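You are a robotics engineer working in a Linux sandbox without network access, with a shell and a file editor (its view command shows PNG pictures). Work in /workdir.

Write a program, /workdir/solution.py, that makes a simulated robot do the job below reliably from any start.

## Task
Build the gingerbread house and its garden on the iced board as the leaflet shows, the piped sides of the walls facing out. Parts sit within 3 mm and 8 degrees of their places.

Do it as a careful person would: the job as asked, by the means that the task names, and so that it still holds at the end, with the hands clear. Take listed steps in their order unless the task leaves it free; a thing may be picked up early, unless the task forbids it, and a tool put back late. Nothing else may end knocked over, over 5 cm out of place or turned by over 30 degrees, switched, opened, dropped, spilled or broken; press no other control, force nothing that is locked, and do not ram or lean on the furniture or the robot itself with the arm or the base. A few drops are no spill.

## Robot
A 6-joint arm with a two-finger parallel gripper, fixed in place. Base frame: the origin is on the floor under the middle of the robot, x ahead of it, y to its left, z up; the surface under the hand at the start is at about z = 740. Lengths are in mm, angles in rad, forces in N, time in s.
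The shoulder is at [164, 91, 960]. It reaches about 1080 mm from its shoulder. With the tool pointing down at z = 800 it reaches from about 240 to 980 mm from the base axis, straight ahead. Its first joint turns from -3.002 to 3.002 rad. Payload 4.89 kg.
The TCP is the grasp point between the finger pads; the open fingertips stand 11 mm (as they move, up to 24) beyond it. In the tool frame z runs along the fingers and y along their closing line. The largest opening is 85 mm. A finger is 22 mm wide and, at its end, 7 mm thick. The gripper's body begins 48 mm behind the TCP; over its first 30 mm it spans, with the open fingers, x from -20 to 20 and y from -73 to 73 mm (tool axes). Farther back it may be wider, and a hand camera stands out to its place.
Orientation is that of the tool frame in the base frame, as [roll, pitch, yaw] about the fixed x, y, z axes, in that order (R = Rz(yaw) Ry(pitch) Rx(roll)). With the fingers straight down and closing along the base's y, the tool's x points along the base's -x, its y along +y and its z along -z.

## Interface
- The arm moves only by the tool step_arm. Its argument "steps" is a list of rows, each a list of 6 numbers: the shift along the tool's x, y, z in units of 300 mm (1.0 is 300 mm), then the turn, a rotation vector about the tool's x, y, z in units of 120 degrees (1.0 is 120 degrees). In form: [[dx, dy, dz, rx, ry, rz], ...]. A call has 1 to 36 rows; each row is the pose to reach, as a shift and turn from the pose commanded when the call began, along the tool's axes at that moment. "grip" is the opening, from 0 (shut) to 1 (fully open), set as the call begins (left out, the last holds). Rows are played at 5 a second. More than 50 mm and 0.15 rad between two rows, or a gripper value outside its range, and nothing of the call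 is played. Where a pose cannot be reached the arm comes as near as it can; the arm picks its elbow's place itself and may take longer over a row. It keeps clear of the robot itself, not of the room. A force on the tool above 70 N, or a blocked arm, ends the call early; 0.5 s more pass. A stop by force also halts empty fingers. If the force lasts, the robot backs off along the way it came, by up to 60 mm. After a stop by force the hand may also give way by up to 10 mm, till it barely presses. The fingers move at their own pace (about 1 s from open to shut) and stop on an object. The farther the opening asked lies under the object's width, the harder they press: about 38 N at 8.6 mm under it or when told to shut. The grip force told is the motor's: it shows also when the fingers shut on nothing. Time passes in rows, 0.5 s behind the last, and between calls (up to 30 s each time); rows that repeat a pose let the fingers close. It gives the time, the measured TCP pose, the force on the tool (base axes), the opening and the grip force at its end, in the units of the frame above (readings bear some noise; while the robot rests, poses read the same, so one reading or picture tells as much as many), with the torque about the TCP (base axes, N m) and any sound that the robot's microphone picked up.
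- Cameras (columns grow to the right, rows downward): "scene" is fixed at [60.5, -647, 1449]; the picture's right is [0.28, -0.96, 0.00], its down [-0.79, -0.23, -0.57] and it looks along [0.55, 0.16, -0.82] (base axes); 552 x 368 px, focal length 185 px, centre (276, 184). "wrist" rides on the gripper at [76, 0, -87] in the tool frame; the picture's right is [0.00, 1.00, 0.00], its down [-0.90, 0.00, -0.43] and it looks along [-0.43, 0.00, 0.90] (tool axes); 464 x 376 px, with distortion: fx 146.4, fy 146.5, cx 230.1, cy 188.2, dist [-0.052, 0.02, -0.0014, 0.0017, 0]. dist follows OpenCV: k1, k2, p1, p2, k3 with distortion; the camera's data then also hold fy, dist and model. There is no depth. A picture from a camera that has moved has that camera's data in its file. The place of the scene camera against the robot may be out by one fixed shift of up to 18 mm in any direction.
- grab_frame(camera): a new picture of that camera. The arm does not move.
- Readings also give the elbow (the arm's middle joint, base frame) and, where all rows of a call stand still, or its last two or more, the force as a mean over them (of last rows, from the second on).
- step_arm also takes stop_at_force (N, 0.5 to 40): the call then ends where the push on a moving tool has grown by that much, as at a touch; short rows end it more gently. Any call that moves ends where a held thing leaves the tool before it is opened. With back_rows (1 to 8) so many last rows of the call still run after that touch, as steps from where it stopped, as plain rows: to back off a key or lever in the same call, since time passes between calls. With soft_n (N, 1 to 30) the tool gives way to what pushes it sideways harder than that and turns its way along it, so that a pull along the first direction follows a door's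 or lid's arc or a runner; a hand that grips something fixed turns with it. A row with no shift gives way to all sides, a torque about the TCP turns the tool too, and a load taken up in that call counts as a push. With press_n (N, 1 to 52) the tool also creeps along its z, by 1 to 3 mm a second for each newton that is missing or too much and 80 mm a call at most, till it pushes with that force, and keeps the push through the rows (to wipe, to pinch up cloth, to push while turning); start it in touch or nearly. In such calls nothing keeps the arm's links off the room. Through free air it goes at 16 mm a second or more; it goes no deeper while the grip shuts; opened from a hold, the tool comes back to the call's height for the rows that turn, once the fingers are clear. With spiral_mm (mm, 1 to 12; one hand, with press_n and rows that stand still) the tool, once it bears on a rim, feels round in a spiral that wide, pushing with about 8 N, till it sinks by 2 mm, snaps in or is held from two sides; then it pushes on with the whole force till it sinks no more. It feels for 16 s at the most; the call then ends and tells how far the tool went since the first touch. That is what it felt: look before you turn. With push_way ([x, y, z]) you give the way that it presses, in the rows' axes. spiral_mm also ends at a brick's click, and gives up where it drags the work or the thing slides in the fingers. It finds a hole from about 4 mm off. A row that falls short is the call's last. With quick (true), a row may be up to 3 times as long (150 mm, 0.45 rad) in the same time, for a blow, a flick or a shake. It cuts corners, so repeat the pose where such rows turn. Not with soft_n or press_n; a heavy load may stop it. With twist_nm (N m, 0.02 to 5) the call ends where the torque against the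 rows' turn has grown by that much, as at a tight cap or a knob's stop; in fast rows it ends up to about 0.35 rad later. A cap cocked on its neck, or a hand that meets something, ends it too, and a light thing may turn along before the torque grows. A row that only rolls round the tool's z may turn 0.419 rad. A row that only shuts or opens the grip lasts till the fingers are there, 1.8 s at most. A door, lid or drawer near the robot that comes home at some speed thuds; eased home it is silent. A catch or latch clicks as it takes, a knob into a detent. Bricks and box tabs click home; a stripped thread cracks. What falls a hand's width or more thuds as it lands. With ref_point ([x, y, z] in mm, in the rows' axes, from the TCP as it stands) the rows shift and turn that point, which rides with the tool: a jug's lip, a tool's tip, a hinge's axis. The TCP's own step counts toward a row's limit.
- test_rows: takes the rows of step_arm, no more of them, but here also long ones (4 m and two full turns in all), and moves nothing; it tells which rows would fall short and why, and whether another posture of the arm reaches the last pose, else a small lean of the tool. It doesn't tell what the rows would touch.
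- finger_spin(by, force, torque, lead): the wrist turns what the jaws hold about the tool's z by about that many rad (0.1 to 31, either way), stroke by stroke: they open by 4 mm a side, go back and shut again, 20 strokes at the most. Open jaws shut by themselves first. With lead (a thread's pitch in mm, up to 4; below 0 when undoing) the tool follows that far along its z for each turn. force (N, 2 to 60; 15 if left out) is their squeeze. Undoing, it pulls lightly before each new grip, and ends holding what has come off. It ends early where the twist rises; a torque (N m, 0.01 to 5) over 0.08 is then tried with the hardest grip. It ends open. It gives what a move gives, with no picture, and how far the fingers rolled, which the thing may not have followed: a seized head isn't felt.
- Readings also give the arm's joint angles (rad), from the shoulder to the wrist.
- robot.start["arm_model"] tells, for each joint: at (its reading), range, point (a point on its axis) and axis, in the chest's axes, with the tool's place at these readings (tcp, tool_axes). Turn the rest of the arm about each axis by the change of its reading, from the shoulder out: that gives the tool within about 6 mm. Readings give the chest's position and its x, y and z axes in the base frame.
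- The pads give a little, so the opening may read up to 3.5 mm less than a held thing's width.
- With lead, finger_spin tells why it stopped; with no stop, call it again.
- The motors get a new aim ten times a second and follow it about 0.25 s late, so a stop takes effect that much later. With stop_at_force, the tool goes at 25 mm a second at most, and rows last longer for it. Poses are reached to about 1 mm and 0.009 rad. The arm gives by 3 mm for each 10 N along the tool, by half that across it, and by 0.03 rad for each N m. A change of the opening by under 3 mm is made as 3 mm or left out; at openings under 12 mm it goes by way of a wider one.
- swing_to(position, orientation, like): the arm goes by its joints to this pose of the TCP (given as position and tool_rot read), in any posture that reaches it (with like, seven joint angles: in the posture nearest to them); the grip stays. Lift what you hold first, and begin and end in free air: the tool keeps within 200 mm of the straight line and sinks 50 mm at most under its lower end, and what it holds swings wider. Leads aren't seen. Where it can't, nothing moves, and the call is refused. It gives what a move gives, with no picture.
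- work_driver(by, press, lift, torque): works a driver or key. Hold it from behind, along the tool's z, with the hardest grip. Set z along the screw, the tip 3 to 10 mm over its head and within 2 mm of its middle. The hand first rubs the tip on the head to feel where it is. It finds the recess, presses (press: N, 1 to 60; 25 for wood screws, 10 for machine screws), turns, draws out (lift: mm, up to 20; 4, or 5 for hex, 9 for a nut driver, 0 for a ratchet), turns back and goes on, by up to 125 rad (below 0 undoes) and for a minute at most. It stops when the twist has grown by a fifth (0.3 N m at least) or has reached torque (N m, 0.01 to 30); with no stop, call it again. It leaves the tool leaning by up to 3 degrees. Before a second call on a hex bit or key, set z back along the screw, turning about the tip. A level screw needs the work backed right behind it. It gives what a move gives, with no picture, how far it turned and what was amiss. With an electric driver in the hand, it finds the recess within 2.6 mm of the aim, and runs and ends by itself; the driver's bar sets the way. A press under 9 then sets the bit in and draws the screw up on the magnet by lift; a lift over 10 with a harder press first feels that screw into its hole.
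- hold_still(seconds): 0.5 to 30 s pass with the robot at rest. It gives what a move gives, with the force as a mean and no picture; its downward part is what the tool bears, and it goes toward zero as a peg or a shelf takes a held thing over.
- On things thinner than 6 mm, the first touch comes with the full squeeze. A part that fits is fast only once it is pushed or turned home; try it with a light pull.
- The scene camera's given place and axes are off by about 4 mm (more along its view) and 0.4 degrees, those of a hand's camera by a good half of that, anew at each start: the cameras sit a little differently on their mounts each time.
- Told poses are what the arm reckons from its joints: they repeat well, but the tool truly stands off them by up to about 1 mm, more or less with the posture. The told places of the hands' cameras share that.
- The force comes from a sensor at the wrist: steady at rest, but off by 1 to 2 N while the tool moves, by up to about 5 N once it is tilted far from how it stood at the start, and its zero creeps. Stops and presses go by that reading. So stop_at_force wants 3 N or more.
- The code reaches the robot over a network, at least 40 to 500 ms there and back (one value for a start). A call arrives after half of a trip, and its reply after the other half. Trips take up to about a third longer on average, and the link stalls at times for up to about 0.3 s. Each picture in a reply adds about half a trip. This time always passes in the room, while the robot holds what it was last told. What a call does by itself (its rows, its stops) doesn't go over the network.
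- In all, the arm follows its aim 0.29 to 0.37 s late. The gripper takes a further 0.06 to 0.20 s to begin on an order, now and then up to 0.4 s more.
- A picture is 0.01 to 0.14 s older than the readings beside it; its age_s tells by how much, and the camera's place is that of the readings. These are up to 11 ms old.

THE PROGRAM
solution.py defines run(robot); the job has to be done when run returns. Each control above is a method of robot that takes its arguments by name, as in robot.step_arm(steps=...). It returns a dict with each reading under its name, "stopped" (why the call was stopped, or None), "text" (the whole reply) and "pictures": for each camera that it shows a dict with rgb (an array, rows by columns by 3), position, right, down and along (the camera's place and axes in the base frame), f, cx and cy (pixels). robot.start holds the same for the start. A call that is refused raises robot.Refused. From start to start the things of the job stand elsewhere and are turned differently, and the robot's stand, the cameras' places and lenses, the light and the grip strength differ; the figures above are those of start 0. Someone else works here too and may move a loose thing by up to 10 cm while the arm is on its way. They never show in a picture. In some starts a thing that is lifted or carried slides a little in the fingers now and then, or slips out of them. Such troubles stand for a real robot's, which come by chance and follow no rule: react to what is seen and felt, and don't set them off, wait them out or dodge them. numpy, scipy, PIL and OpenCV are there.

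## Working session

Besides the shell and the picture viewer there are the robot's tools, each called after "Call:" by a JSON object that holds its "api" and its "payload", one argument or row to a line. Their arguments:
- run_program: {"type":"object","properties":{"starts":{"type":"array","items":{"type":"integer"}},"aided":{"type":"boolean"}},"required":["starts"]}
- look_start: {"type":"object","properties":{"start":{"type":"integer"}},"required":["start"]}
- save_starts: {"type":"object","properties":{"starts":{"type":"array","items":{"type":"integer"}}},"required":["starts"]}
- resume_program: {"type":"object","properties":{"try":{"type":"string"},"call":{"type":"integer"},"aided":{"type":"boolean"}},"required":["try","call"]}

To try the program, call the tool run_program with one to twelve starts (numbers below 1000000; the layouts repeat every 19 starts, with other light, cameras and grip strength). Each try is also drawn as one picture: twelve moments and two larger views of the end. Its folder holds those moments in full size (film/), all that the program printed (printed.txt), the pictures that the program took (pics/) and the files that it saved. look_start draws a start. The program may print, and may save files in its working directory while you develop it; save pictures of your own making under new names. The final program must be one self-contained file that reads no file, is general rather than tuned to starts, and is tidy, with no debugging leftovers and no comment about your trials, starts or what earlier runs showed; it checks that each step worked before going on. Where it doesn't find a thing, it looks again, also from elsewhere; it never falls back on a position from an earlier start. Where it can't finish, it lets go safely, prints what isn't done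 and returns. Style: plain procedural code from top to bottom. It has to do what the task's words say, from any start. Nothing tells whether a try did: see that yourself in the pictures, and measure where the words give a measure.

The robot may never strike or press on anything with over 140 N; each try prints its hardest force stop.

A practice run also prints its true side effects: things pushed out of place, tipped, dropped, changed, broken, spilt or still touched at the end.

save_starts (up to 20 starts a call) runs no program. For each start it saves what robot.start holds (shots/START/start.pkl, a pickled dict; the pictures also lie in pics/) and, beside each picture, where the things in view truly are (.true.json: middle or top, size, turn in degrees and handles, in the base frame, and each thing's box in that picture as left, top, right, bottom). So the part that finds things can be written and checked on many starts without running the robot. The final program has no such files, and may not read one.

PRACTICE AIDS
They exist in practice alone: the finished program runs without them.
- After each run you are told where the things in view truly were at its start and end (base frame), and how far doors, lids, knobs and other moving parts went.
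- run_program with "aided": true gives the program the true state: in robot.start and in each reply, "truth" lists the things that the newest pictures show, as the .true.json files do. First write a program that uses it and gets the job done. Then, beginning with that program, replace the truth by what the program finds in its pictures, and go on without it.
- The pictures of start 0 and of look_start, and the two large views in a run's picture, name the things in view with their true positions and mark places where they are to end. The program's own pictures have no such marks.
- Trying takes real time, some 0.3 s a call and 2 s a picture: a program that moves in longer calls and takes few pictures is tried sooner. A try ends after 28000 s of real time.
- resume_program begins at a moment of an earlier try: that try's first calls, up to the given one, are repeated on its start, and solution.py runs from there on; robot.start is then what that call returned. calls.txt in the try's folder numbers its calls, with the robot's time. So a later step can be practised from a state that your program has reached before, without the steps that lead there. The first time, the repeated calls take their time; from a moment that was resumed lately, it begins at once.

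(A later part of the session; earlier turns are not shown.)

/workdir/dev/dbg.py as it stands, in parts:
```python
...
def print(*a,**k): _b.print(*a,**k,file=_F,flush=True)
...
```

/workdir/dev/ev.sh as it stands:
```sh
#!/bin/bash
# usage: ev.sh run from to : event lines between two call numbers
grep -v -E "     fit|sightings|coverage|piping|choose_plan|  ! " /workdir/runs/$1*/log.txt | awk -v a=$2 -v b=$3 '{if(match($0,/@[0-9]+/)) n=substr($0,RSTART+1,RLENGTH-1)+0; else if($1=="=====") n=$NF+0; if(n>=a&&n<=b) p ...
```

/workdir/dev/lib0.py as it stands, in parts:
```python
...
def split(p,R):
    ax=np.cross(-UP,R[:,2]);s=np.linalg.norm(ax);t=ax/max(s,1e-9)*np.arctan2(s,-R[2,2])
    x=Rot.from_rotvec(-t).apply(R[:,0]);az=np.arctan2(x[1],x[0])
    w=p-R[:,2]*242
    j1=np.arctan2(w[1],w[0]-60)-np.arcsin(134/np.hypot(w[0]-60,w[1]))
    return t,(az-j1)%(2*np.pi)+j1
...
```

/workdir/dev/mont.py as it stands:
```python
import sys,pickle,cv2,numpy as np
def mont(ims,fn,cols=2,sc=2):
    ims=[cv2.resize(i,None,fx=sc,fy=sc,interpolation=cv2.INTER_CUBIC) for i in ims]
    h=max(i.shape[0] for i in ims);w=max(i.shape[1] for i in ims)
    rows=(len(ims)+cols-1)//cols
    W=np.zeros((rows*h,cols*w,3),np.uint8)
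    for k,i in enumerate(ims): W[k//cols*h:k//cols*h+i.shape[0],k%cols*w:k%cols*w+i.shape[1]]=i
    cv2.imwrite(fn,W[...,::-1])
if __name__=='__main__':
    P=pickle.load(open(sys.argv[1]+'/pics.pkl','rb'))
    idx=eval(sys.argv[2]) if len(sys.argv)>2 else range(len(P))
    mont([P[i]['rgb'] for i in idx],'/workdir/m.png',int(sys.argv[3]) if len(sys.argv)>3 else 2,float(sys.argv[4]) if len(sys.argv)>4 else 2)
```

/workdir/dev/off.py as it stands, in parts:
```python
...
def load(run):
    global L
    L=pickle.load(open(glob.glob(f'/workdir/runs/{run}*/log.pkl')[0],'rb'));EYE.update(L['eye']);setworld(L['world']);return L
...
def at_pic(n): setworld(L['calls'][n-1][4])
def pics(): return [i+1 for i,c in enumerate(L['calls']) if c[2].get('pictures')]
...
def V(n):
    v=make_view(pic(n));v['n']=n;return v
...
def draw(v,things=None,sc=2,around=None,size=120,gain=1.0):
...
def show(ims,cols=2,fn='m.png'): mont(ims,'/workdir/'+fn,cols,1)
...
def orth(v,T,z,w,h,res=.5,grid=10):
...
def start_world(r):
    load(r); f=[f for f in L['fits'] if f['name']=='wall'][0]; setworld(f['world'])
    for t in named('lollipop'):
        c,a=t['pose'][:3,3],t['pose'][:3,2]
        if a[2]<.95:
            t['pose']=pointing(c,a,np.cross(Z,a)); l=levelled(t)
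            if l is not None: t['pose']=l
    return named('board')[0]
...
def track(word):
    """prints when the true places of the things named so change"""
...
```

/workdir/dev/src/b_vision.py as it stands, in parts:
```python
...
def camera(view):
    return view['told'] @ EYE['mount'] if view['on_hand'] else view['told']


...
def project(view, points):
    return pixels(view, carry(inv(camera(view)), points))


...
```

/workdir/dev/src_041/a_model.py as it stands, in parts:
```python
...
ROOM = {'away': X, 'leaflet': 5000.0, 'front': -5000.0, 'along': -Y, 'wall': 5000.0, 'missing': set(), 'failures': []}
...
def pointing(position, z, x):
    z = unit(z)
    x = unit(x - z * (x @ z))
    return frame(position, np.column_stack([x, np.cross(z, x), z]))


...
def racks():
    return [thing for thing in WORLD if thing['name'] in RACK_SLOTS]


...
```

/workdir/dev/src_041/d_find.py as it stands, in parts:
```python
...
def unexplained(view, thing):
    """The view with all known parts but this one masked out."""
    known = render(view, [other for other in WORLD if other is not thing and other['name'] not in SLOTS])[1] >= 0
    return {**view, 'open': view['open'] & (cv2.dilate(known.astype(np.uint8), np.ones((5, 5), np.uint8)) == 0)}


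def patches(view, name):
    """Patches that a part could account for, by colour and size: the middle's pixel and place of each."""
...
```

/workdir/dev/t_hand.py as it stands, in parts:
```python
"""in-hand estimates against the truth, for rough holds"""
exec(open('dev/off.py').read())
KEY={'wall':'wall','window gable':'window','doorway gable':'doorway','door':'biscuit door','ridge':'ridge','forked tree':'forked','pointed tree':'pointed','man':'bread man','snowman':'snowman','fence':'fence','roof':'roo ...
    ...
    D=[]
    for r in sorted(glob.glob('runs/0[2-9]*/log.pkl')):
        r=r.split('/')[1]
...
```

```bash
cd /workdir && dev/ev.sh 045_start296 1 1300 170 | head -120
```

```text
 search_base@2: board True 
 search_base@15: grey rack True
 search_base@19: blue rack True
 examine@31: roof (132,-526,754 137/0.0) None
 examine@35: roof (650,-71,754 -141/0.0) None 
 examine@39: lollipop (511,-98,748 -50/80) None 
 examine@43: lollipop (300,-318,748 -68/80) None 
 examine@47: chimney (534,-140,771 136/0.0) None 
===== wall 47
 plan@51 cost 1.7 w 6 tool (249,-690,799 48/179) goal (524,-468,750 -41/0.0) [10]
 take@55: 5.2 force 33 
 sink@60: -0.2 xy [0.4 0.1] 
 build@66: done [0.3 0.6] 
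===== wall 66
 plan@70 cost 1.7 w 6 tool (779,-137,799 -133/179) goal (575,-411,750 138/0.0) [10]
 take@74: 4.8 force 32 
 DROP-wall (694,-252,931 -170/179)
 examine@90: wall (718,-199,756 -138/52) None
 seek@90: seek-wall
 review@98: none 
===== wall 98
 examine@106: wall (718,-199,756 -138/52) None
 plan@106 cost 9.8 w 6 tool (709,-137,796 29/126) goal (779,-137,744 -133/0.0) [10]
 take@110: 4.8 force 33 
 sink@116: 1.8 xy [0. 0.1] 
 examine@127: wall (779,-137,744 -134/0.3) blue rack
 plan@127 cost 1.7 w 6 tool (779,-137,799 -134/179) goal (574,-411,750 138/0.0) [10]
 take@131: 4.8 force 33 
 sink@137: 0.3 xy [0.1 0.3] 
 build@143: done [0.6 0.6]
===== window gable 143
 plan@147 cost 2.0 w 6 tool (297,-726,823 48/179) goal (579,-466,760 48/0.0) [56, 28]
 take@151: 4.4 force 33 
 DROP-wind (438,-596,936 137/179)
 seek@188: seek-wind-NONE 
 examine@196: window gable None None 
 review@204: none 
===== window gable 204
 seek@236: seek-wind-NONE 
 build@236: FAIL-wind 
===== doorway gable 236
 plan@240 cost 1.8 w 6 tool (819,-182,823 -133/180) goal (519,-413,760 -131/0.0) [56, 28]
 take@244: 4.0 force 32 
 DROP-door (520,-413,931 -131/179)
 examine@261: doorway gable (517,-415,775 -131/16) None
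 seek@261: seek-door
 confirm@273: unconf-wall 
 examine@281: wall (574,-412,750 -41/12) None
 review@281: amiss[1]
===== wall 281
 examine@289: doorway gable (531,-400,794 45/77) None
 plan@289 cost 8.4 w 6 tool (486,-452,847 48/147) goal (779,-137,744 46/0.0) [10]
 take@293: 4.0 force 32 
 DROP-door (806,-110,868 46/135)
 examine@309: doorway gable (771,-146,794 -134/73) None
 seek@309: seek-door
 confirm@321: unconf-wall 
 examine@329: wall (525,-467,763 -41/90) None
 review@329: amiss[0]
===== wall 329
 examine@337: wall (526,-467,763 -41/90) None
 plan@337 cost 9.7 w 66 tool (483,-474,778 138/180) goal (272,-470,757 -131/90) []
 take@342: 65 force 9.4 
 sink@349: -0.7 xy [-0. 0.] 
 examine@359: wall (271,-471,757 -130/90) None
 plan@359 cost 11 w 66 tool (269,-423,764 -130/135) goal (225,-715,800 -104/90) [10]
 take@364: 65 force 7.6 
 sink@371: -0.3 xy [-0. -0.6] 
 examine@381: wall (226,-714,800 30/90) None
 plan@381 cost 8.0 w 6 tool (273,-663,837 47/134) goal (248,-689,744 48/0.0) [10]
 take@385: 5.2 force 33 
 sink@390: 0.3 xy [ 0.2 -0.1] 
 examine@400: wall (249,-690,744 -132/0.3) grey rack
 plan@400 cost 1.7 w 6 tool (249,-690,799 48/179) goal (524,-468,750 -41/0.0) [10]
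 take@404: 5.2 force 33 
 sink@409: 0.2 xy [-0. 0.4] 
 build@415: done [1. 0.7]
===== wall 415
 examine@423: wall (574,-412,750 -41/12) None
 plan@423 cost 4.0 w 6 tool (582,-403,805 138/167) goal (250,-689,744 -131/0.0) [10]
 take@427: 4.8 force 33 
 sink@433: 2.9 xy [-0.3 -0.2] 
 examine@444: wall (248,-689,744 47/0.3) grey rack
 plan@444 cost 2.2 w 6 tool (248,-689,799 47/179) goal (575,-411,750 138/0.0) [10]
 take@448: 4.8 force 33 
 sink@454: 7.0 xy [-0.5 0.3] 
 build@460: done [0.9 0.4]
===== doorway gable 460
 examine@468: doorway gable (771,-146,794 46/73) None
 plan@468 cost 5.6 w 6 tool (814,-101,831 46/137) goal (779,-137,744 46/0.0) [10]
 take@472: 4.0 force 33 
 sink@478: 13 xy [-0.2 -0.4] 
 sink@481: 3.0 xy [0.2 0.1] 
 slide_in_fingers@482: 3.0 
 sink@484: 8.8 xy [ 0.9 -0.6] 
 spiral@485: ok 
 sink@487: 3.5 xy [-1.9 -2.7] 
 examine@497: doorway gable (792,-127,750 -133/5.9) None
 review@505: none 
 plan@505 cost 2.1 w 6 tool (786,-133,835 46/174) goal (519,-413,760 -131/0.0) [56, 28]
 take@509: 4.0 force 32 
 sink@515: 33 xy [ 0.1 -0.1] 
 sink@517: -0.9 xy [-0.2 0.3] 
 slide_in_fingers@518: 0.0 
 sink@521: 8.4 xy [ 0.4 -0.1] 
 build@527: done [0.5 0.6]
===== door 527
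 plan@531 cost 4.1 w 6 tool (629,-217,795 -133/179) goal (489,-412,750 138/0.0) [10]
 take@535: 4.8 force 32 
 sink@540: -0.3 xy [-0.1 -0.8] 
 build@546: done [1.6 0.4] 
===== forked tree 546
 plan@550 cost 1.8 w 6 tool (386,-624,803 -131/179) goal (484,-529,750 -131/0.0) [10]
 take@554: 4.8 force 33 
 sink@559: 0.1 xy [-0.2 -0.4] 
 build@565: done [0.4 0.5] 
===== forked tree 565
 plan@569 cost 1.9 w 6 tool (727,-280,803 -133/179) goal (630,-364,750 -131/0.0) [10]
 take@573: 4.8 force 33 
 sink@578: -0.3 xy [ 0.2 -0.2] 
```

```bash
cd /workdir && cat > /tmp/t.py <<'EOF'
exec(open('dev/off.py').read())
load('045_start296'); track('window')
ps=[k for k in pics() if 154<k<196]; print(ps)
at_pic(ps[0]); print(ROOM)
g=np.array([469,-780,780.]); print(g@ROOM['away'],ROOM['leaflet'])
ims=[]
for k in ps:
    v=V(k); u=project(v,g); print(k,u,camera(v)[:3,3],[(m.round(),p.round()) for m,p in patches(unexplained(v,None),'window gable')])
    if 10<u[0]<450 and 10<u[1]<270: ims.append(draw(v,[],sc=1.5))
show(ims[:4])
EOF
python /tmp/t.py
```

```text
  1 window gable [ 298. -726.  789.] -131.0 0
  152 window gable [ 298. -726.  805.] -132.0 0
  153 window gable [ 392. -640.  901.] -73.0 0
  154 window gable [ 467. -777.  780.] 122.0 146
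[157, 159, 161, 163, 166, 168, 170, 172, 174, 176, 178, 180, 182, 184, 186, 188, 190, 192, 194]
{'away': array([ 0.72, -0.7 , -0.  ]), 'leaflet': np.float64(823.0641570468784), 'front': np.float64(365.8150788418487), 'along': array([-0.7 , -0.72,  0.  ]), 'wall': np.float64(556.183310541035), 'missing': set(), 'failures': []}
879.338990199772 823.0641570468784
157 [198.36 200.01] [ 403.12 -634.27 1033.09] []
159 [143.12 200.35] [ 476.12 -551.77 1032.39] []
161 [153.82  14.3 ] [ 476.27 -632.37 1032.89] []
163 [63.54 12.97] [ 394.47 -559.81 1032.5 ] []
166 [ 260.72 -167.5 ] [ 318.59 -608.24 1033.09] []
168 [ 136.35 -165.77] [ 245.09 -690.34 1033.19] []
170 [463.77 -52.77] [ 513.6  -483.93 1032.6 ] []
172 [ 51.54 210.24] [ 588.12 -395.79 1032.62] []
174 [ 93.09 273.71] [ 437.73 -262.68 1033.41] []
176 [134.57 273.6 ] [ 364.53 -345.18 1033.31] []
178 [218.76 287.99] [ 170.53 -467.07 1033.1 ] []
180 [257.91 287.79] [  97.33 -549.87 1033.6 ] []
182 [-37.38 223.36] [ 702.21 -212.08 1033.11] []
184 [-88.62 223.61] [ 775.11 -129.08 1032.21] []
186 [-20.47 283.15] [ 630.64    9.32 1032.81] []
188 [ 16.69 281.67] [ 557.3   -73.98 1032.91] []
190 [  6.31 205.27] [ 616.5  -421.56  982.39] []
192 [ 73.78 205.36] [ 543.4  -503.56  982.59] []
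194 [261.52 276.57] [ 624.84 -503.19  982.59] []
```

View /workdir/m.png

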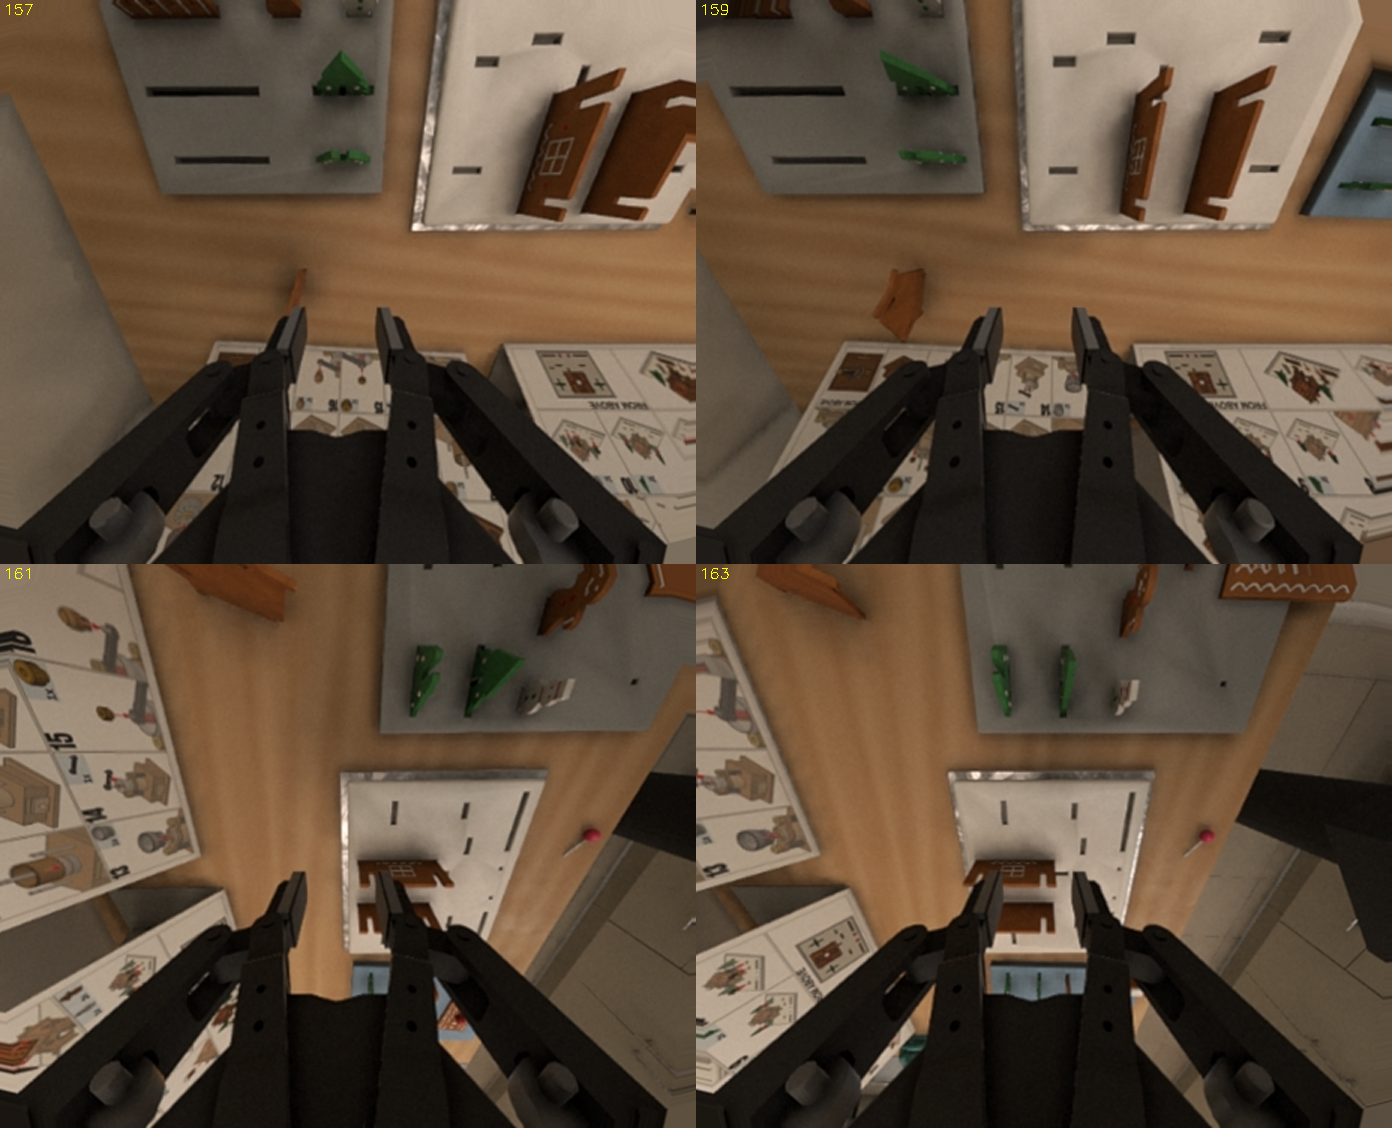

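```bash
cd /workdir && sed -n '/^WORLD/,$p' dev/src/a_model.py; python - <<'EOF'
import json,glob
names=set()
for f in glob.glob('shots/*/pics/*.true.json'):
    d=json.load(open(f)); d=d if isinstance(d,list) else d.get('things',d)
    for t in d: names.add(t['name'])
print(names)
EOF
```

```text
WORLD = []
ROOM = {'away': X, 'leaflet': 5000.0, 'front': -5000.0, 'along': -Y, 'wall': 5000.0, 'missing': set(), 'failures': []}
inv = np.linalg.inv


# ---------------------------------------------------------------- poses

def unit(v):
    return np.asarray(v, float) / np.linalg.norm(v)


def heading(angle):
    return np.array([np.cos(angle), np.sin(angle), 0.0])


def frame(position, axes):
    pose = np.eye(4)
    pose[:3, :3], pose[:3, 3] = axes, position
    return pose


def turned(axis, angle):
    return frame((0, 0, 0), Rotation.from_rotvec(np.asarray(axis) * angle).as_matrix())


def at(x=0.0, y=0.0, z=0.0, yaw=0.0):
    return frame((x, y, z), turned(Z, yaw)[:3, :3])


def raised(pose, height):
    return at(z=height) @ pose


def nudges(steps):
    """Poses from rows of a shift and a rotation vector."""
    steps = np.atleast_2d(steps)
    poses = np.tile(np.eye(4), (len(steps), 1, 1))
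    poses[:, :3, 3] = steps[:, :3]
    poses[:, :3, :3] = Rotation.from_rotvec(steps[:, 3:]).as_matrix()
    return poses


def difference(start, end):
    """Shift and rotation vector from one pose to another, in the first one's axes."""
    step = inv(start) @ end
    return np.r_[step[:3, 3], Rotation.from_matrix(step[:3, :3]).as_rotvec()]


def separation(first, second):
    """How far apart two poses are, with a turn counted as the way it makes at the rim of a large part."""
    return np.linalg.norm(difference(first, second) * (1, 1, 1, 60, 60, 60))


def yaw_of(pose):
    return np.arctan2(pose[1, 0], pose[0, 0])


def carry(pose, points):
    return np.asarray(points, float) @ pose[:3, :3].T + pose[:3, 3]


def pointing(position, z, x):
    z = unit(z)
    x = unit(x - z * (x @ z))
    return frame(position, np.column_stack([x, np.cross(z, x), z]))


# ---------------------------------------------------------------- shapes

# The colours of the things, then those of slots and marks.
BROWN, RED, PINK, GREEN, BLUE, GREY, WHITE, DARK, REDDISH, GREENISH = range(10)


def solid(vertices, faces, colour, core, spacing=4.0):
    """A closed mesh, with sample points along its outer edges."""
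    vertices = np.asarray(vertices, float)
    normals = np.array([unit(np.cross(vertices[f], vertices[np.roll(f, -1)]).sum(0)) for f in faces])
    owner = {(a, b): k for k, f in enumerate(faces) for a, b in zip(f, np.roll(f, -1))}
    edges = []
    for (a, b), k in owner.items():
        side, n1, n2 = vertices[b] - vertices[a], normals[k], normals[owner[b, a]]
        if a < b and np.cross(n1, n2) @ side > -1e-6:
            count = int(np.ceil(np.linalg.norm(side) / spacing))
            edges += [np.r_[vertices[a] + side * (i + 0.5) / count, side / count, n1, n2, colour, core]
                      for i in range(count)]
    return {'vertices': vertices, 'faces': faces, 'normals': normals, 'edges': np.array(edges), 'colour': colour}


def distance_map(outline):
    """A function that gives the distance of 2D points from a polygon, negative inside."""
    corner = np.min(outline, 0) - 30
    size = np.ceil((np.max(outline, 0) + 30 - corner) * 4).astype(int)
    mask = cv2.fillPoly(np.zeros(size[::-1], np.uint8), [np.round((outline - corner) * 4).astype(np.int32)], 1)
    distances = (cv2.distanceTransform(1 - mask, cv2.DIST_L2, 5) - cv2.distanceTransform(mask, cv2.DIST_L2, 5)) / 4

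    def distance(points):
        u, v = np.clip((points - corner) * 4 + 0.5, 0, size - 1).astype(int).T
        return distances[v, u]

    return distance


def prism(half, thickness, colour, core=2.0, spacing=4.0):
    """A slab from the right half of its outline, given as x, z from the foot upward."""
    outline = list(half) + [(-x, z) for x, z in half[::-1] if x > 0]
    n = len(outline)
    vertices = [(x, y, z) for y in (-thickness / 2, thickness / 2) for x, z in outline]
    faces = [list(range(n)), list(range(2 * n - 1, n - 1, -1))]
    faces += [[i, i + n, (i + 1) % n + n, (i + 1) % n] for i in range(n)]
    across = distance_map(outline)

    def distance(points):
        beyond = np.array([across(points[:, ::2]), abs(points[:, 1]) - thickness / 2])
        return np.hypot(*np.maximum(beyond, 0)) + np.minimum(beyond.max(0), 0)

    return {**solid(vertices, faces, colour, core, spacing), 'distance': distance, 'outline': np.float32(outline)}


def block(width, depth, low, high, colour, core, spacing=4.0):
    return prism([(width / 2, low), (width / 2, high)], depth, colour, core, spacing)


def lathe(profile, colour, core, n=14):
    vertices = [heading(2 * np.pi * i / n) * r + Z * z for r, z in profile for i in range(n)]
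    faces = [list(range(n - 1, -1, -1)), list(range(len(vertices) - n, len(vertices)))]
    faces += [[k + i, k + (i + 1) % n, k + (i + 1) % n + n, k + i + n]
              for k in range(0, len(vertices) - n, n) for i in range(n)]
    across = distance_map(profile + [(-r, z) for r, z in profile[::-1]])
    return {**solid(vertices, faces, colour, core),
            'distance': lambda points: across(np.c_[np.hypot(points[:, 0], points[:, 1]), points[:, 2]])}


def patch(pose, width, depth, colour, spacing):
    """Edge samples of a rectangle, a slot or a mark, that shows toward the z of its pose."""
    corners = carry(pose, [(a * width / 2, b * depth / 2, 0) for a, b in ((-1, -1), (1, -1), (1, 1), (-1, 1))])
    edges = solid(corners, [[0, 1, 2, 3], [3, 2, 1, 0]], colour, min(2.0, depth / 2), spacing)['edges']
    for normals in (edges[:, 6:9], edges[:, 9:12]):
        normals[normals @ pose[:3, 2] < 0] = 0
    return edges


def arc(radius, z, first, last, n):
    return [(radius * np.cos(a), z + radius * np.sin(a)) for a in np.linspace(first, last, n) * DEG]


GABLE = [(34.5, 0), (34.5, 28.5), (41.5, 28.5), (41.5, 0), (52, 0), (52, 32.5), (65.5, 48), (59.5, 53), (55, 47.3),
         (3.6, 90), (3.6, 79.5)]
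PLATES = {
    'wall': ([(56, 0), (56, 66), (43.5, 66), (43.5, 38), (36.5, 38), (36.5, 66)], BROWN),
    'window gable': (GABLE, BROWN),
    'doorway gable': (arc(12, 27, 75, 0, 4) + [(12, 0)] + GABLE, BROWN),
    'door': ([(12, 0)] + arc(12, 38, 0, 78, 5), BROWN),
    'ridge': ([(36.5, 0), (36.5, 7), (43.5, 7), (43.5, 0), (58, 0), (58, 37), (10.5, 37), (10.5, 32)], BROWN),
    'forked tree': ([(15, 0), (15, 10), (30, 10), (21, 32), (23.5, 32), (15, 52), (17.5, 52), (9, 70), (3.5, 70),
                     (3.5, 40)], GREEN),
    'pointed tree': ([(3.5, 30), (3.5, 0), (30, 0), (21, 22), (23.5, 22), (15, 42), (17.5, 42), (0, 80)], GREEN),
    'man': ([(12, 0), (12, 10), (14.5, 15), (9, 32), (9, 38.5), (19, 40), (21, 44.5), (16, 50.5)]
            + arc(10, 57.5, -40, 78, 6), BROWN),
    'snowman': ([(10, 0)] + arc(14.5, 25, -46, 68, 7) + arc(10, 48, -50, 45, 5) + [(7, 63)], WHITE),
    'fence': ([(40, 0), (40, 31), (34, 38), (28, 31), (28, 25), (23, 25), (23, 31), (17, 38), (11, 31), (11, 25),
               (6, 25), (6, 31), (0, 38)], BROWN),
}
SHAPES = {name: [prism(half, 6, colour)] for name, (half, colour) in PLATES.items()}
SHAPES.update({
    'roof': [block(116, 66, 0, 6, BROWN, 6), lathe([(8.7, 6), (7.5, 14), (5, 21)], RED, 5)],
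    'chimney': [prism([(3.5, -7.5), (3.5, -14.5), (5.5, -17.5), (10, -17.5), (10, 13.5)], 18, BROWN, 3, 3.0),
                block(22, 20, 13.5, 17.5, WHITE, 2, 3.0)],
    'lollipop': [lathe(arc(9, 0, -78, 78, 8), PINK, 5), lathe([(2, -41), (2, -9)], WHITE, 2, 8)],
    'board': [block(300, 240, 0, BOARD_TOP, WHITE, 40, 20.0), block(320, 260, 0, 4, WHITE, 40, 400.0)],
    'grey rack': [block(260, 300, 0, RACK_TOP, GREY, 15, 12.0)],
    'blue rack': [block(260, 300, 0, RACK_TOP, BLUE, 15, 12.0)],
})
EDGES = {name: np.vstack([body['edges'] for body in bodies]) for name, bodies in SHAPES.items()}
EDGES['snowman'] = np.vstack([EDGES['snowman']] + [
    patch(at(0, 3 * side, z) @ turned(X, -side * np.pi / 2), *mark, 2.0) for side in (1, -1)
    for z, *mark in ((58.6, 13, 2.4, REDDISH), (40.4, 13, 2.4, REDDISH), (31.1, 4, 4, GREENISH), (21.6, 4, 4, GREENISH))])
CORNERS = {name: np.vstack([body['vertices'] for body in bodies]) for name, bodies in SHAPES.items()}
SKINS = {name: np.vstack([CORNERS[name], EDGES[name][:, :3]]) for name in SHAPES}
PIPED = ('wall', 'window gable', 'doorway gable')

# Where each plate stands in its rack.
SHARED_SLOTS = {'wall': (55, 55), 'fence': (65, 0), 'man': (-35, 0), 'pointed tree': (-85, 55), 'forked tree': (-85, 115)}
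RACK_SLOTS = {
    'grey rack': {**SHARED_SLOTS, 'window gable': (50, 115), 'ridge': (55, -50), 'snowman': (-100, 0)},
    'blue rack': {**{name: (-x, y) for name, (x, y) in SHARED_SLOTS.items()}, 'doorway gable': (-50, 115), 'door': (100, 0)},
}

# The slots and holes of the racks and the board: x, y, length along x, length along y.
SLOTS = {rack: [(x, y, 2 * max(a for a, z in PLATES[name][0] if z == 0) + 1, 7) for name, (x, y) in places.items()]
         + [(-85 if rack == 'grey rack' else 85, -110, 5, 5)] for rack, places in RACK_SLOTS.items()}
SLOTS['board'] = [(-38, 50, 7, 113), (38, 50, 7, 113), (-110, 60, 31, 7), (110, 60, 31, 7), (19, -14, 7, 25),
                  (-75, -45, 25, 7), (62, -45, 25, 7), (112, -30, 21, 7), (-95, -100, 81, 7), (95, -100, 81, 7),
                  (-26, -100, 5, 5), (26, -100, 5, 5)]
TOPS = {'board': BOARD_TOP, 'grey rack': RACK_TOP, 'blue rack': RACK_TOP}
SLOT_EDGES = {name: np.vstack([patch(at(x, y, TOPS[name]), width, depth, DARK, 8.0) for x, y, width, depth in slots])
              for name, slots in SLOTS.items()}


def centroid(name):
    """Where a part balances, in its own frame."""
    if name not in PLATES:
        return 3 * Z if name == 'roof' else 0 * Z
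    moments = cv2.moments(SHAPES[name][0]['outline'])
    return Z * moments['m01'] / moments['m00']


# ---------------------------------------------------------------- what stands where


def new_thing(name, pose, base=None):
    """Enters a thing into the world. With a base, it moves along with that rack or board."""
    thing = {'name': name, 'pose': pose, 'base': base}
    WORLD.append(thing)
    return thing


def forget(thing):
    WORLD[:] = [other for other in WORLD if other is not thing and other['base'] is not thing]


def bases():
    return [thing for thing in WORLD if thing['name'] in SLOTS]


def racks():
    return [thing for thing in WORLD if thing['name'] in RACK_SLOTS]


def in_rack(thing):
    return any(thing['base'] is rack for rack in racks())


def nearest_base(point):
    return min(bases(), key=lambda base: np.linalg.norm((base['pose'][:3, 3] - point)[:2]))


def support_heights(points):
    """Heights of the table, rack or board under points."""
    heights = np.full(len(points), TABLE)
    for base in bases():
        top = SHAPES[base['name']][0]['vertices'].max(0)
        heights[(abs(carry(inv(base['pose']), points)[:, :2]) < top[:2]).all(1)] = TABLE + top[2]
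    return heights


def ground(points):
    """Heights of the table under points, or of the leaflet that leans back from it."""
    return TABLE + np.clip(2 * (points @ ROOM['away'] - ROOM['leaflet']), 0, 290)


def corners_of(thing):
    return carry(thing['pose'], CORNERS[thing['name']])


def skin_of(thing):
    return carry(thing['pose'], SKINS[thing['name']])


def middle_of(thing):
    return carry(thing['pose'], centroid(thing['name']))


def riders(base):
    return [thing for thing in WORLD if thing['base'] is base]


def put(thing, pose):
    step = pose @ inv(thing['pose'])
    for rider in riders(thing):
        rider['pose'] = step @ rider['pose']
    thing['pose'] = pose


def edges_with_riders(base):
    """Edge samples of a rack or the board and of all that stands in it, in its own frame."""
    rows = [EDGES[base['name']]]
    for rider in riders(base):
        pose, edges = inv(base['pose']) @ rider['pose'], EDGES[rider['name']].copy()
        edges[:, :12] = (edges[:, :12].reshape(-1, 3) @ pose[:3, :3].T).reshape(-1, 12)
        edges[:, :3] += pose[:3, 3]
        rows.append(edges)
    return np.vstack(rows)


{'biscuit fence', 'biscuit door', 'gingerbread man', 'doorway gable', 'biscuit wall', 'iced snowman', 'roof biscuit', 'biscuit chimney', 'forked tree half', 'pink lollipop', 'window gable', 'iced board', 'ridge biscuit', 'pointed tree half'}
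```

```bash
cd /workdir && cat dev/src/e_plan.py
```

```text
# ---------------------------------------------------------------- the ways to hold a part

# Opposite points (x, z, x, z) on a plate's edge by which it can be taken when it lies flat.
EDGE_PAIRS = {
    'wall': [(x, 0, x, 66) for x in (0, 14, -14, 28, -28)],
    'window gable': [(52, 0, 59.5, 53), (-52, 0, -59.5, 53)],
    'doorway gable': [(52, 0, 59.5, 53), (-52, 0, -59.5, 53)],
    'door': [(-12, 24, 12, 24), (-12, 36, 12, 36), (0, 0, 0, 49.7)],
    'ridge': [(x, 0, x, 37) for x in (18, -18, 28, -28)],
    'forked tree': [(-23.5, 32, 23.5, 32), (-17.5, 52, 17.5, 52), (-30, 10, 30, 10), (6, 0, 6, 70), (-6, 0, -6, 70)],
    'pointed tree': [(-23.5, 22, 23.5, 22), (-17.5, 42, 17.5, 42), (-30, 0, 30, 0)],
    'man': [(-21, 44.5, 21, 44.5), (-14.5, 15, 14.5, 15), (-9.8, 58, 9.8, 58), (0, 0, 0, 67.3)],
    'snowman': [(-14.3, 28, 14.3, 28), (-10, 48, 10, 48), (0, 0, 0, 63)],
    'fence': [(-40, 16, 40, 16), (-40, 28, 40, 28)] + [(x, 0, x, 38) for x in (0, 17, -17)],
}


def hold(cost, point, closing, approach, width, depth=0.0, aside=0.0, firm=False, rough=0):
    """A hold with fingers that close along one direction and point along another, given in the part's frame.

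    The point lies between the pads, depth behind the fingertips and aside of their middle.
    A firm hold bears the full squeeze. A rough one (1) is good only for setting the part down for a better one,
    and one with the very corners of the fingers (2) is a last resort for that.
    """
    pinch = frame(point, np.column_stack([np.cross(closing, approach), closing, approach]))
    return {'cost': cost, 'pinch': pinch, 'hand': pinch @ at(-aside, 0, depth - tip_length(width)),
            'width': width, 'firm': firm, 'rough': rough}


def spun(vector, axis, degrees):
    return turned(axis, degrees * DEG)[:3, :3] @ vector


def face_holds(name):
    """Holds on a plate's faces, from all round it; the more of it between the pads, the better."""
    middle, body = centroid(name), SHAPES[name][0]
    pad = np.array([(x, back) for x in np.linspace(-10, 10, 11) for back in range(1, 36, 2)])
    found = []
    for angle in range(0, 360, 15):
        approach = spun(-Z, Y, angle)
        across = np.cross(Y, approach)
        for offset in range(-48, 49, 6):
            strip = SKINS[name][abs((SKINS[name] - middle) @ across - offset) < 20] - middle
            for depth in (13.5, 17.5, 23, 29, 35) if len(strip) else ():
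                tips = middle + offset * across + ((strip @ approach).min() + depth) * approach
                area = 4 * (body['distance'](tips + pad @ [across, -approach]) < 0).sum()
                if area > 110:
                    found.append(hold(500 / area + abs(offset) / 8, tips, Y, approach, 6, firm=True))
    return found


def edge_holds(name, pairs, normal):
    """Holds on opposite edges, with the fingers square to the face, leaning over it or along it."""
    # The lean, how far aside and behind the fingertips the edge's middle lies, and the cost.
    tips = [(0, aside, depth, cost) for aside in (0, 7, -7) for depth, cost in ((1.8, 0), (0.4, 4))]
    deep = [(lean, aside, depth, cost) for lean in (35, 45, 52, 80) for aside in (0, 5) for depth, cost in ((7, 0), (4.5, 1), (3, 2))]
    corners = [(lean, 11 - 1.8 * np.sin(lean * DEG), 1.8 * np.cos(lean * DEG), 0) for lean in (20, 35, 45, 52)]
    ways = tips + [(side * lean, side * aside, depth, cost) for side in (1, -1) for lean, aside, depth, cost in deep + corners]
    found = []
    for a, b in np.array(pairs, float):
        closing, width, point = unit(b - a), np.linalg.norm(b - a), (a + b) / 2
        lever = np.linalg.norm(np.cross(centroid(name) - point, closing))
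        for inward in (normal, -normal):
            found += [hold(2 + lever / 15 + cost + abs(aside) / 10, point, closing, spun(inward, closing, -lean), width, depth, aside,
                           rough=2 if abs(aside) > 8 else int(name != 'roof' or lean != 0)) for lean, aside, depth, cost in ways]
    return found


def wedge_holds():
    """Holds on a gable near its middle, with the fingers' edges on its foot and on a slope."""
    found = []
    for x, side, inward in ((x, side, inward) for x in (24, 32, 40) for side in (1, -1) for inward in (Y, -Y)):
        width = (47.3 + (55 - x) * np.tan(40 * DEG)) / np.cos(20 * DEG)
        closing = spun(Z, Y, 20 * side)
        point = x * side * X + (width * closing[2]) * Z - width / 2 * closing
        found.append(hold(x / 12, point, closing, inward, width, 1.8, 11 * side * inward[1], rough=1))
    return found


def skew_holds():
    """Holds on a roof that lies on its gumdrop and on one long edge, beside which a finger has to stay off the table."""
    found = []
    for skew, side, x in ((skew * DEG, side, x) for skew in (14, 21, 28) for side in (1, -1) for x in (0, 12, -12, 24, -24)):
        closing, approach = turned(X, skew * side)[:3, 1:3].T
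        width, depth = 66 * np.cos(skew) + 6 * np.sin(skew), 33 * np.sin(skew) - 3 * np.cos(skew) + 2.8
        found.append(hold(3 + 4 * skew + abs(x) / 15, x * X + 3 * Z, closing, approach, width, depth, rough=1))
    return found


def lollipop_holds(pose):
    """Holds on the ball, with the fingers closing level."""
    down = -pose[2, :3]
    level = X if down[2] > -0.95 else unit(np.cross(down, Y))
    found = []
    for turn in range(0, 180, 15):
        closing = spun(level, down, turn)
        found += [hold(5 * abs(closing[2]) + 25 / depth + abs(aside) / 6, 0 * Z, closing, spun(down, closing, lean), 18, depth, aside, firm=True)
                  for lean in (0, 15, -15, 30, -30, 40, -40, 50, -50)
                  for depth, aside in ((12, 0), (7, 0), (5, 5.5), (5, -5.5), (4, 7), (4, -7), (2.5, 0))]
    return found


def gumdrop_holds():
    """Holds on a roof's gumdrop, which let the tool lean against the roof's slope."""
    found = []
    for turn in range(0, 180, 15):
        closing = heading(turn * DEG)
        found += [hold(9 + abs(lean) / 10, (7.5 + 5 * np.sin(abs(lean) * DEG)) * Z, closing, spun(-Z, closing, lean), 18,
                       aside=-6 * np.sign(lean)) for lean in range(-35, 36, 5)]
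    return found


@lru_cache(maxsize=None)
def fixed_holds(name):
    if name == 'roof':
        return edge_holds(name, [((x, -33, 3), (x, 33, 3)) for x in range(-48, 49, 12)], Z) + skew_holds() + gumdrop_holds()
    if name == 'chimney':
        return [hold(cost + extra, 4 * Z, closing, spun(-Z, closing, lean), width, depth)
                for cost, closing, width in ((0, X, 22), (1, Y, 20)) for lean in range(-180, 180, 5)
                for extra, depth in ((0, 4), (0.5, 1.5), (1, -0.5))]
    pairs = [((a, 0, b), (c, 0, d)) for a, b, c, d in EDGE_PAIRS[name]]
    return face_holds(name) + edge_holds(name, pairs, Y) + (wedge_holds() if 'gable' in name else [])


def holds(name, pose):
    """All holds on a part at a pose, each with the hand either way round."""
    found = lollipop_holds(pose) if name == 'lollipop' else fixed_holds(name)
    return found + [{**one, 'hand': one['hand'] * (-1, -1, 1, 1)} for one in found]


# ---------------------------------------------------------------- choosing a hold and a place

def opening_for(width):
    return min(width + 9, 85)


@lru_cache(maxsize=None)
def swept_hand(width):
    """Points of the open hand on its way in."""
    return np.vstack([hand_points(opening_for(width)) - Z * back for back in (0, 12, 28)])


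def fits_hand(name, option):
    """Tells whether the hand gets round the part itself."""
    width = option['width']
    tips = [(x, side * width / 2, tip_length(width)) for x in range(-11, 12, 2) for side in (1, -1)]
    return (distance_from(SHAPES[name], carry(option['hand'], swept_hand(width))) > 1
            and distance_from(SHAPES[name], carry(option['hand'], np.vstack([hand_points(width), tips]))) > -1.1)


def strain(tool, width, thing, heights, least=0.8):
    """A cost for the little room that the hand has at a pose, and for failures there; infinite if it cannot get there."""
    if not all(reachable(pose) for pose in (tool, raised(tool, 25), tool @ at(z=-40))) or height_over(heights, wrist_points(tool)) < 8:
        return np.inf
    room = clearance(carry(tool, np.vstack([swept_hand(width), hand_points(width)])), thing)
    if room < least or clearance(column(carry(tool, hand_points(width)), (15, 35, 60, 90)), thing) < min(least, 0):
        return np.inf
    failures = sum(separation(tool, failed) < 12 for failed in ROOM['failures'])
    return 4 / np.clip(room, 0.8, 8) + 3 * (abs(roll_of(tool) - np.pi) > 150 * DEG) + 4 * failures


def lean_cost(upright):
    """A cost for leaning the tool, given the cosine of its lean."""
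    lean = np.arccos(np.clip(upright, -1, 1)) / DEG
    return np.where(lean < 58, (lean / 30) ** 2, np.inf)


def choose_hold(thing, pose, places, rough, shuffle=0.0):
    """The best plan to take a part from a pose and set it down at one of the places (cost, pose), or None."""
    options = [option for option in holds(thing['name'], pose) if option['rough'] <= rough]
    hands, goals = np.array([option['hand'] for option in options]), np.array([goal for _, goal in places])
    bounds = (np.array([option['cost'] for option in options]) + RANDOM.uniform(0, shuffle, len(options))
              + lean_cost(-hands[:, :3, 2] @ pose[2, :3]) + lean_cost(-goals[:, 2, :3] @ hands[:, :3, 2].T)
              + np.array([[cost] for cost, _ in places])).T
    heights, best, least = skyline(thing), None, np.inf
    for k in np.argsort(bounds.min(1)):
        if bounds[k].min() + 1 >= least:
            break
        option, tool = options[k], pose @ hands[k]
        taking = strain(tool, option['width'], thing, heights)
        if taking == np.inf or not fits_hand(thing['name'], option):
            continue
        for g in np.argsort(bounds[k])[:40]:
            if bounds[k, g] + taking + 0.5 >= least:
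                break
            there = goals[g] @ hands[k]
            cost = bounds[k, g] + taking + strain(there, option['width'], thing, heights) + abs(roll_of(tool) - roll_of(there)) / 10
            if cost < least:
                best, least = {**option, 'cost': cost, 'tool': tool, 'goal': goals[g]}, cost
    return best


def stood(name, attitude):
    """The attitude moved to stand on the origin, and the length along x of what would be inside a slot."""
    skin = carry(attitude, SKINS[name])
    foot = skin[skin[:, 2] < skin[:, 2].min() + SLOT_DEPTH - 0.5]
    return at(*-(foot.min(0) + foot.max(0))[:2] / 2, -foot[:, 2].min()) @ attitude, np.ptp(foot[:, 0])


def side_stances(name):
    """The attitudes, other than on its foot, in which a flat part can stand in a slot along x."""
    if name == 'roof':
        return [pointing((0, 0, 0), Y, Z), pointing((0, 0, 0), Y, -Z)]
    hull = cv2.convexHull(SHAPES[name][0]['outline'])[:, 0] - centroid(name)[::2]
    sides = [(a, unit(b - a), np.linalg.norm(b - a)) for a, b in zip(hull, np.roll(hull, -1, 0))]
    return [turned(Y, np.arctan2(way[1], way[0])) for a, way, length in sides if 4 < -a @ way < length - 4 and way[0] < 0.99]


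def if_free(thing, base, cost, pose):
    """A list with the place (cost, pose) on a rack or the board, or an empty one if other things are in the way."""
    skin = carry(pose, SKINS[thing['name']])
    room = min(part_gap(skin, other) for other in WORLD if other is not thing and other is not base)
    return [(cost + 15 / room + np.linalg.norm(pose[:3, 3] - thing['pose'][:3, 3]) / 300, pose)] if room > 5 else []


def slot_places(thing, attitudes, tight=False):
    """The free slots of the racks, the tight or the roomy ones, in which a part can stand in one of the attitudes."""
    return [place for stance, foot in (stood(thing['name'], attitude) for attitude in attitudes)
            for rack in racks() for x, y, length, _ in SLOTS[rack['name']] if length > foot + 0.9 and (length < foot + 8) == tight
            for yaw in (0, np.pi) for place in if_free(thing, rack, 0, rack['pose'] @ at(x, y, RACK_TOP - SLOT_DEPTH, yaw) @ stance)]


def flat_places(thing, attitudes):
    """The free places on the front of the racks and the board at which a part can lie in one of the attitudes."""
    spots = [(rack, x, -95) for rack in racks() for x in (-45, 0, 45)] + [(base, -5, -62) for base in bases() if base['name'] == 'board']
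    return [place for stance, _ in (stood(thing['name'], attitude) for attitude in attitudes)
            for base, x, y in spots for yaw in range(0, 360, 30)
            for place in if_free(thing, base, 2 * (base['name'] == 'board'), base['pose'] @ at(x, y, TOPS[base['name']], yaw * DEG) @ stance)]


def overhanging_places(thing):
    """The free places on the racks and the board at which a flat plate stands out over the edge, for a deep hold."""
    spots = [(1.5, rack, at(x, -150)) for rack in racks() for x in (-90, -30, 30, 90)]
    spots += [(0, rack, at(130 * side, -105, 0, side * np.pi / 2)) for rack in racks() for side in (1, -1)]
    spots += [(2, base, at(x, -120)) for base in bases() if base['name'] == 'board' for x in (-60, 0, 60)]
    width, _, height = np.ptp(CORNERS[thing['name']], axis=0)
    stances = [turned(X, np.pi / 2) @ turned(Y, turn * DEG) @ at(yaw=flip) @ at(*-centroid(thing['name']))
               for turn in ((90, -90) if width > height else (0,)) for flip in (0, np.pi)]
    return [place for stance in stances for cost, base, edge in spots
            for place in if_free(thing, base, cost, base['pose'] @ edge @ at(0, 6, TOPS[base['name']] + 3) @ stance)]


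def upturned_places(roof):
    """The free places from which a roof settles level on its gumdrop and on the side of a rack, for a deep hold."""
    return [place for rack in racks() for side in (1, -1) for y in (-105, -40, 25, 90) for yaw in (0, np.pi) for fall in (3, 10)
            for place in if_free(roof, rack, fall / 3, rack['pose'] @ at(145 * side, y, 21 + fall, yaw) @ turned(X, np.pi))]


def parking_stages(thing):
    """Places at which a part can be set down for a new hold, in groups from the most useful one on.

    With each group comes whether its places are tight, and so want a better hold than the others.
    """
    name, resting = thing['name'], resting_attitudes(thing['name'])
    if name in PLATES:
        stages = [(slot_places(thing, stances, tight), tight) for stances in ([at()], side_stances(name)) for tight in (False, True)]
        stages.append((overhanging_places(thing), False))
    elif name == 'roof':
        stages = [(places, False) for places in (flat_places(thing, resting), slot_places(thing, side_stances(name)), upturned_places(thing))]
    elif name == 'chimney':
        stages = [(flat_places(thing, attitudes), False) for attitudes in (resting[:1], resting[1:])]
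    else:
        places = [(cost, pose @ turn) for cost, pose in flat_places(thing, resting) for turn in symmetries(name)[::2]]
        stages = [([(cost, raised(pose, height)) for cost, pose in places], False) for height in (0, 5)]
    return [(places, tight) for places, tight in stages if places]


def gates_at(name, pose):
    """The heights over a place, which is at most in a slot of a rack or the board, at which a part has to find into a slot."""
    corners = carry(pose, CORNERS[name])
    return [SLOT_DEPTH] if (corners[:, 2] - support_heights(corners)).min() < -6 else []


def is_ready(name, pose):
    """Tells whether a part may go to its goal from a pose: a plate from a slot, upright if its piped side has to be seen."""
    return name not in PLATES or bool(gates_at(name, pose) and abs(pose[2, 1]) < 0.15 and (name not in PIPED or pose[2, 2] > 0.98))


def symmetries(name):
    """The turns about its own z that leave a part as it is."""
    count = 1 if name in PIPED else 24 if name == 'lollipop' else 2
    return [at(yaw=2 * np.pi * k / count) for k in range(count)]


def pose_gap(name, first, second):
    """How far apart two poses of a part are: at its middle, and in angle."""
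    middle = (CORNERS[name].min(0) + CORNERS[name].max(0)) / 2
    angle = min(np.linalg.norm(difference(first, second @ turn)[3:]) for turn in symmetries(name))
    if name == 'lollipop':
        angle = np.arccos(min(1, first[:3, 2] @ second[:3, 2]))
    return np.linalg.norm(carry(first, middle) - carry(second, middle)), angle


def own_frame(name, pose):
    """A part's pose as it would be found: a lollipop's x lies level."""
    return pointing(pose[:3, 3], pose[:3, 2], np.cross(Z, pose[:3, 2])) if name == 'lollipop' else pose


def choose_detour(thing, pose, goals, stages, shuffle, rough, depth):
    """A plan that sets a part down where it can be taken on toward its goal, by up to depth more detours, or None."""
    name = thing['name']
    axes = slice(2, 3) if name == 'lollipop' else slice(0, 3)
    for rank, (places, tight) in enumerate(stages):
        plans, places = [], [(cost, other) for cost, other in places if np.hypot(*pose_gap(name, pose, other) * np.array([1, 60])) > 15]
        for _ in range(12):
            plan = len(plans) < 3 - 2 * depth and places and choose_hold(thing, pose, places, rough - tight, shuffle)
            if not plan:
                break
            parked = own_frame(name, plan['goal'])
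            ahead = [(goals, 0)] * is_ready(name, parked) + [(better, rough - narrow) for better, narrow in stages[:rank]]
            onward = next(filter(None, (choose_hold(thing, parked, *target) for target in ahead)), None)
            onward = onward or depth and choose_detour(thing, parked, goals, stages, 0, rough, depth - 1)
            if onward:
                plans.append((plan['cost'] + onward['cost'], plan))
            places = [(cost, other) for cost, other in places
                      if np.linalg.norm(other[:3, 3] - parked[:3, 3]) > 100 or not np.allclose(other[:3, axes], parked[:3, axes], atol=0.1)]
        if plans:
            return min(plans, key=lambda pair: pair[0])[1]
    return None


def is_covered(thing):
    """Tells whether a part would meet another on its way up."""
    return gap_to_parts(column(skin_of(thing)), thing) < min(gap_to_parts(skin_of(thing), thing), 0) - 2


def choose_plan(thing, goal, shuffle):
    """A plan for the next move that brings a part toward its goal, or None; and whether that move ends at the goal."""
    goals = [(0, goal @ turn) for turn in symmetries(thing['name'])]
    if is_covered(thing):
        return None, False
    if is_ready(thing['name'], thing['pose']):
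        plan = choose_hold(thing, thing['pose'], goals, 0, shuffle)
        if plan:
            return plan, True
    if not choose_hold(thing, goal, goals, 0):
        return None, False
    stages = parking_stages(thing)
    detours = (choose_detour(thing, thing['pose'], goals, stages, shuffle, rough, depth) for rough in (1, 2) for depth in (0, 1))
    return next(filter(None, detours), None), False


def choose_parking(thing):
    """A plan that sets a part down well away from where it is, or None."""
    for places, tight in [] if is_covered(thing) else parking_stages(thing):
        places = [(cost, pose) for cost, pose in places if np.linalg.norm((pose - thing['pose'])[:3, 3]) > 130]
        plan = places and choose_hold(thing, thing['pose'], places, 1 - tight)
        if plan:
            return plan
    return None


def freedom(thing, pose):
    """How far a part would lie from all else, also from what hangs over it; less where it lies across a step."""
    corners = carry(pose, SKINS[thing['name']])
    levels = support_heights(corners)
    above = column(np.c_[corners[:, :2], levels], range(12, 90, 15))
    room = min(part_gap(above, other) for other in WORLD if other is not thing and corners_of(other)[:, 2].max() > levels.max() + 1)
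    return room - 15 * (np.ptp(levels) > 0) - 50 * (ground(corners).max() > TABLE)


def exposure(point):
    """How far out a point lies toward the edges of the table."""
    return max(0, ROOM['front'] + 80 - point @ ROOM['away'], np.linalg.norm((point - nearest_base(point)['pose'][:3, 3])[:2]) - 250)


def drag_ways(thing, shuffle):
    """The level shifts that a part can make without meeting anything or nearing an edge, those that free it most first."""
    skin, middle = carry(raised(thing['pose'], 1.5), SKINS[thing['name']]), middle_of(thing)
    least, ways = np.clip(clearance(skin, thing), -2, 1) - 0.4, []
    for angle in range(0, 360, 15):
        for length in range(5, 101, 5):
            way = length * heading(angle * DEG)
            if clearance(skin + way, thing) < least or exposure(middle + way) > exposure(middle) + 6:
                break
            if length in (20, 30, 40, 55, 75, 100):
                ways.append((freedom(thing, at(*way) @ thing['pose']) - length / 12 + RANDOM.uniform(0, 1 + 8 * shuffle), way))
    return [way for _, way in sorted(ways, key=lambda pair: -pair[0])]


def push_poses(thing, way):
    """Poses at which the shut fingers stand close behind a part's rim, the lowest first."""
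    def gap(tool):
        return part_gap(carry(tool, hand_points(0)), thing)

    behind = middle_of(thing) - 100 * unit(way)
    for height in (0, RACK_TOP, BOARD_TOP, BOARD_TOP + 10) if thing['name'] != 'lollipop' else ():
        for side in (np.cross(Z, way), -np.cross(Z, way), way, -way):
            tool = pointing(np.r_[behind[:2], TABLE + height + 2 + tip_length(0)], -Z, side)
            for _ in range(14):
                tool = at(*unit(way) * (gap(tool) - 3)) @ tool
            if abs(gap(tool) - 3) < 0.5 and gap(at(*7 * unit(way) + 2.5 * Z) @ tool) < 0:
                yield tool


def touch_poses(thing, way):
    """Poses at which the shut fingers bear on a part that does not slope down along the way, the upright and central ones first."""
    middle, tip = middle_of(thing), hand_points(0)[hand_points(0)[:, 2] > 15]
    spots = [-7 * unit(way)] if thing['name'] == 'lollipop' else [0 * Z] + [r * heading(a * 45 * DEG) for r in (12, 24, 36) for a in range(8)]
    slants = [-Z] + [0.4 * heading(a * 45 * DEG) - Z for a in range(8)] * (thing['name'] != 'lollipop')
    for slant in slants:
        for spot in spots:
            for side in (way, -way, np.cross(Z, way), -np.cross(Z, way)):
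                tool = pointing(np.r_[(middle + spot)[:2], corners_of(thing)[:, 2].max() + 3], slant, side) @ at(z=-tip_length(0))
                for _ in range(12):
                    gap = part_gap(carry(tool, tip), thing)
                    tool = raised(tool, -gap)
                if abs(gap) < 0.5 and part_gap(carry(tool, tip) + 5 * unit(way), thing) < gap + 1:
                    yield tool


def choose_drag(thing, shuffle):
    """A pose of the shut fingers, a shift from there that moves a hemmed-in part into the open, and whether they bear on it; or None."""
    heights, soft = skyline(thing), [body for body in SHAPES[thing['name']] if body['colour'] == RED]
    for way in drag_ways(thing, shuffle)[:20]:
        for poses, from_above in ((push_poses, False), (touch_poses, True)):
            for tool in poses(thing, way):
                if (distance_from(soft, carry(inv(thing['pose']) @ tool, hand_points(0))) > 4
                        and all(strain(at(*way * share) @ tool, 0, thing, heights) < 3 for share in np.linspace(0, 1, 6))):
                    return tool, way, from_above
    return None
```

```bash
cd /workdir && cat > /tmp/t.py <<'EOF'
exec(open('dev/off.py').read())
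seen={}
for r in sorted(glob.glob('runs/0[2-9]*/log.pkl'))[::-1]:
    r=r.split('/')[1]; s=int(r.split('start')[1].split('_')[0]) if 'start' in r else None
    if s is None or s%19 in seen: continue
    try:
        start_world(r)
        if len(L['calls'])<60 or pics()[0]>3: continue
    except Exception as e: continue
    seen[s%19]=r
ims=[]
for k in sorted(seen):
    b=start_world(seen[k]); v=V(pics()[0])
    c=(racks()[0]['pose'][:3,3]+racks()[1]['pose'][:3,3])/2
    o=c+ROOM['away']*(ROOM['leaflet']-c@ROOM['away'])
    T=pointing(o,Z,np.cross(ROOM['away'],Z))
    im=orth(v,T,0,1300,500,res=3.5,grid=0); h=im.shape[0]//2
    for d in (0,100): im[h-int(d/3.5),::3]=(0,255,255)
    cv2.putText(im,'%d %.0f'%(k,ROOM['leaflet']-c@ROOM['away']),(3,14),0,.5,(255,255,0),1); ims.append(im)
show(ims,4)
EOF
python /tmp/t.py
```

```text
(no output)
```

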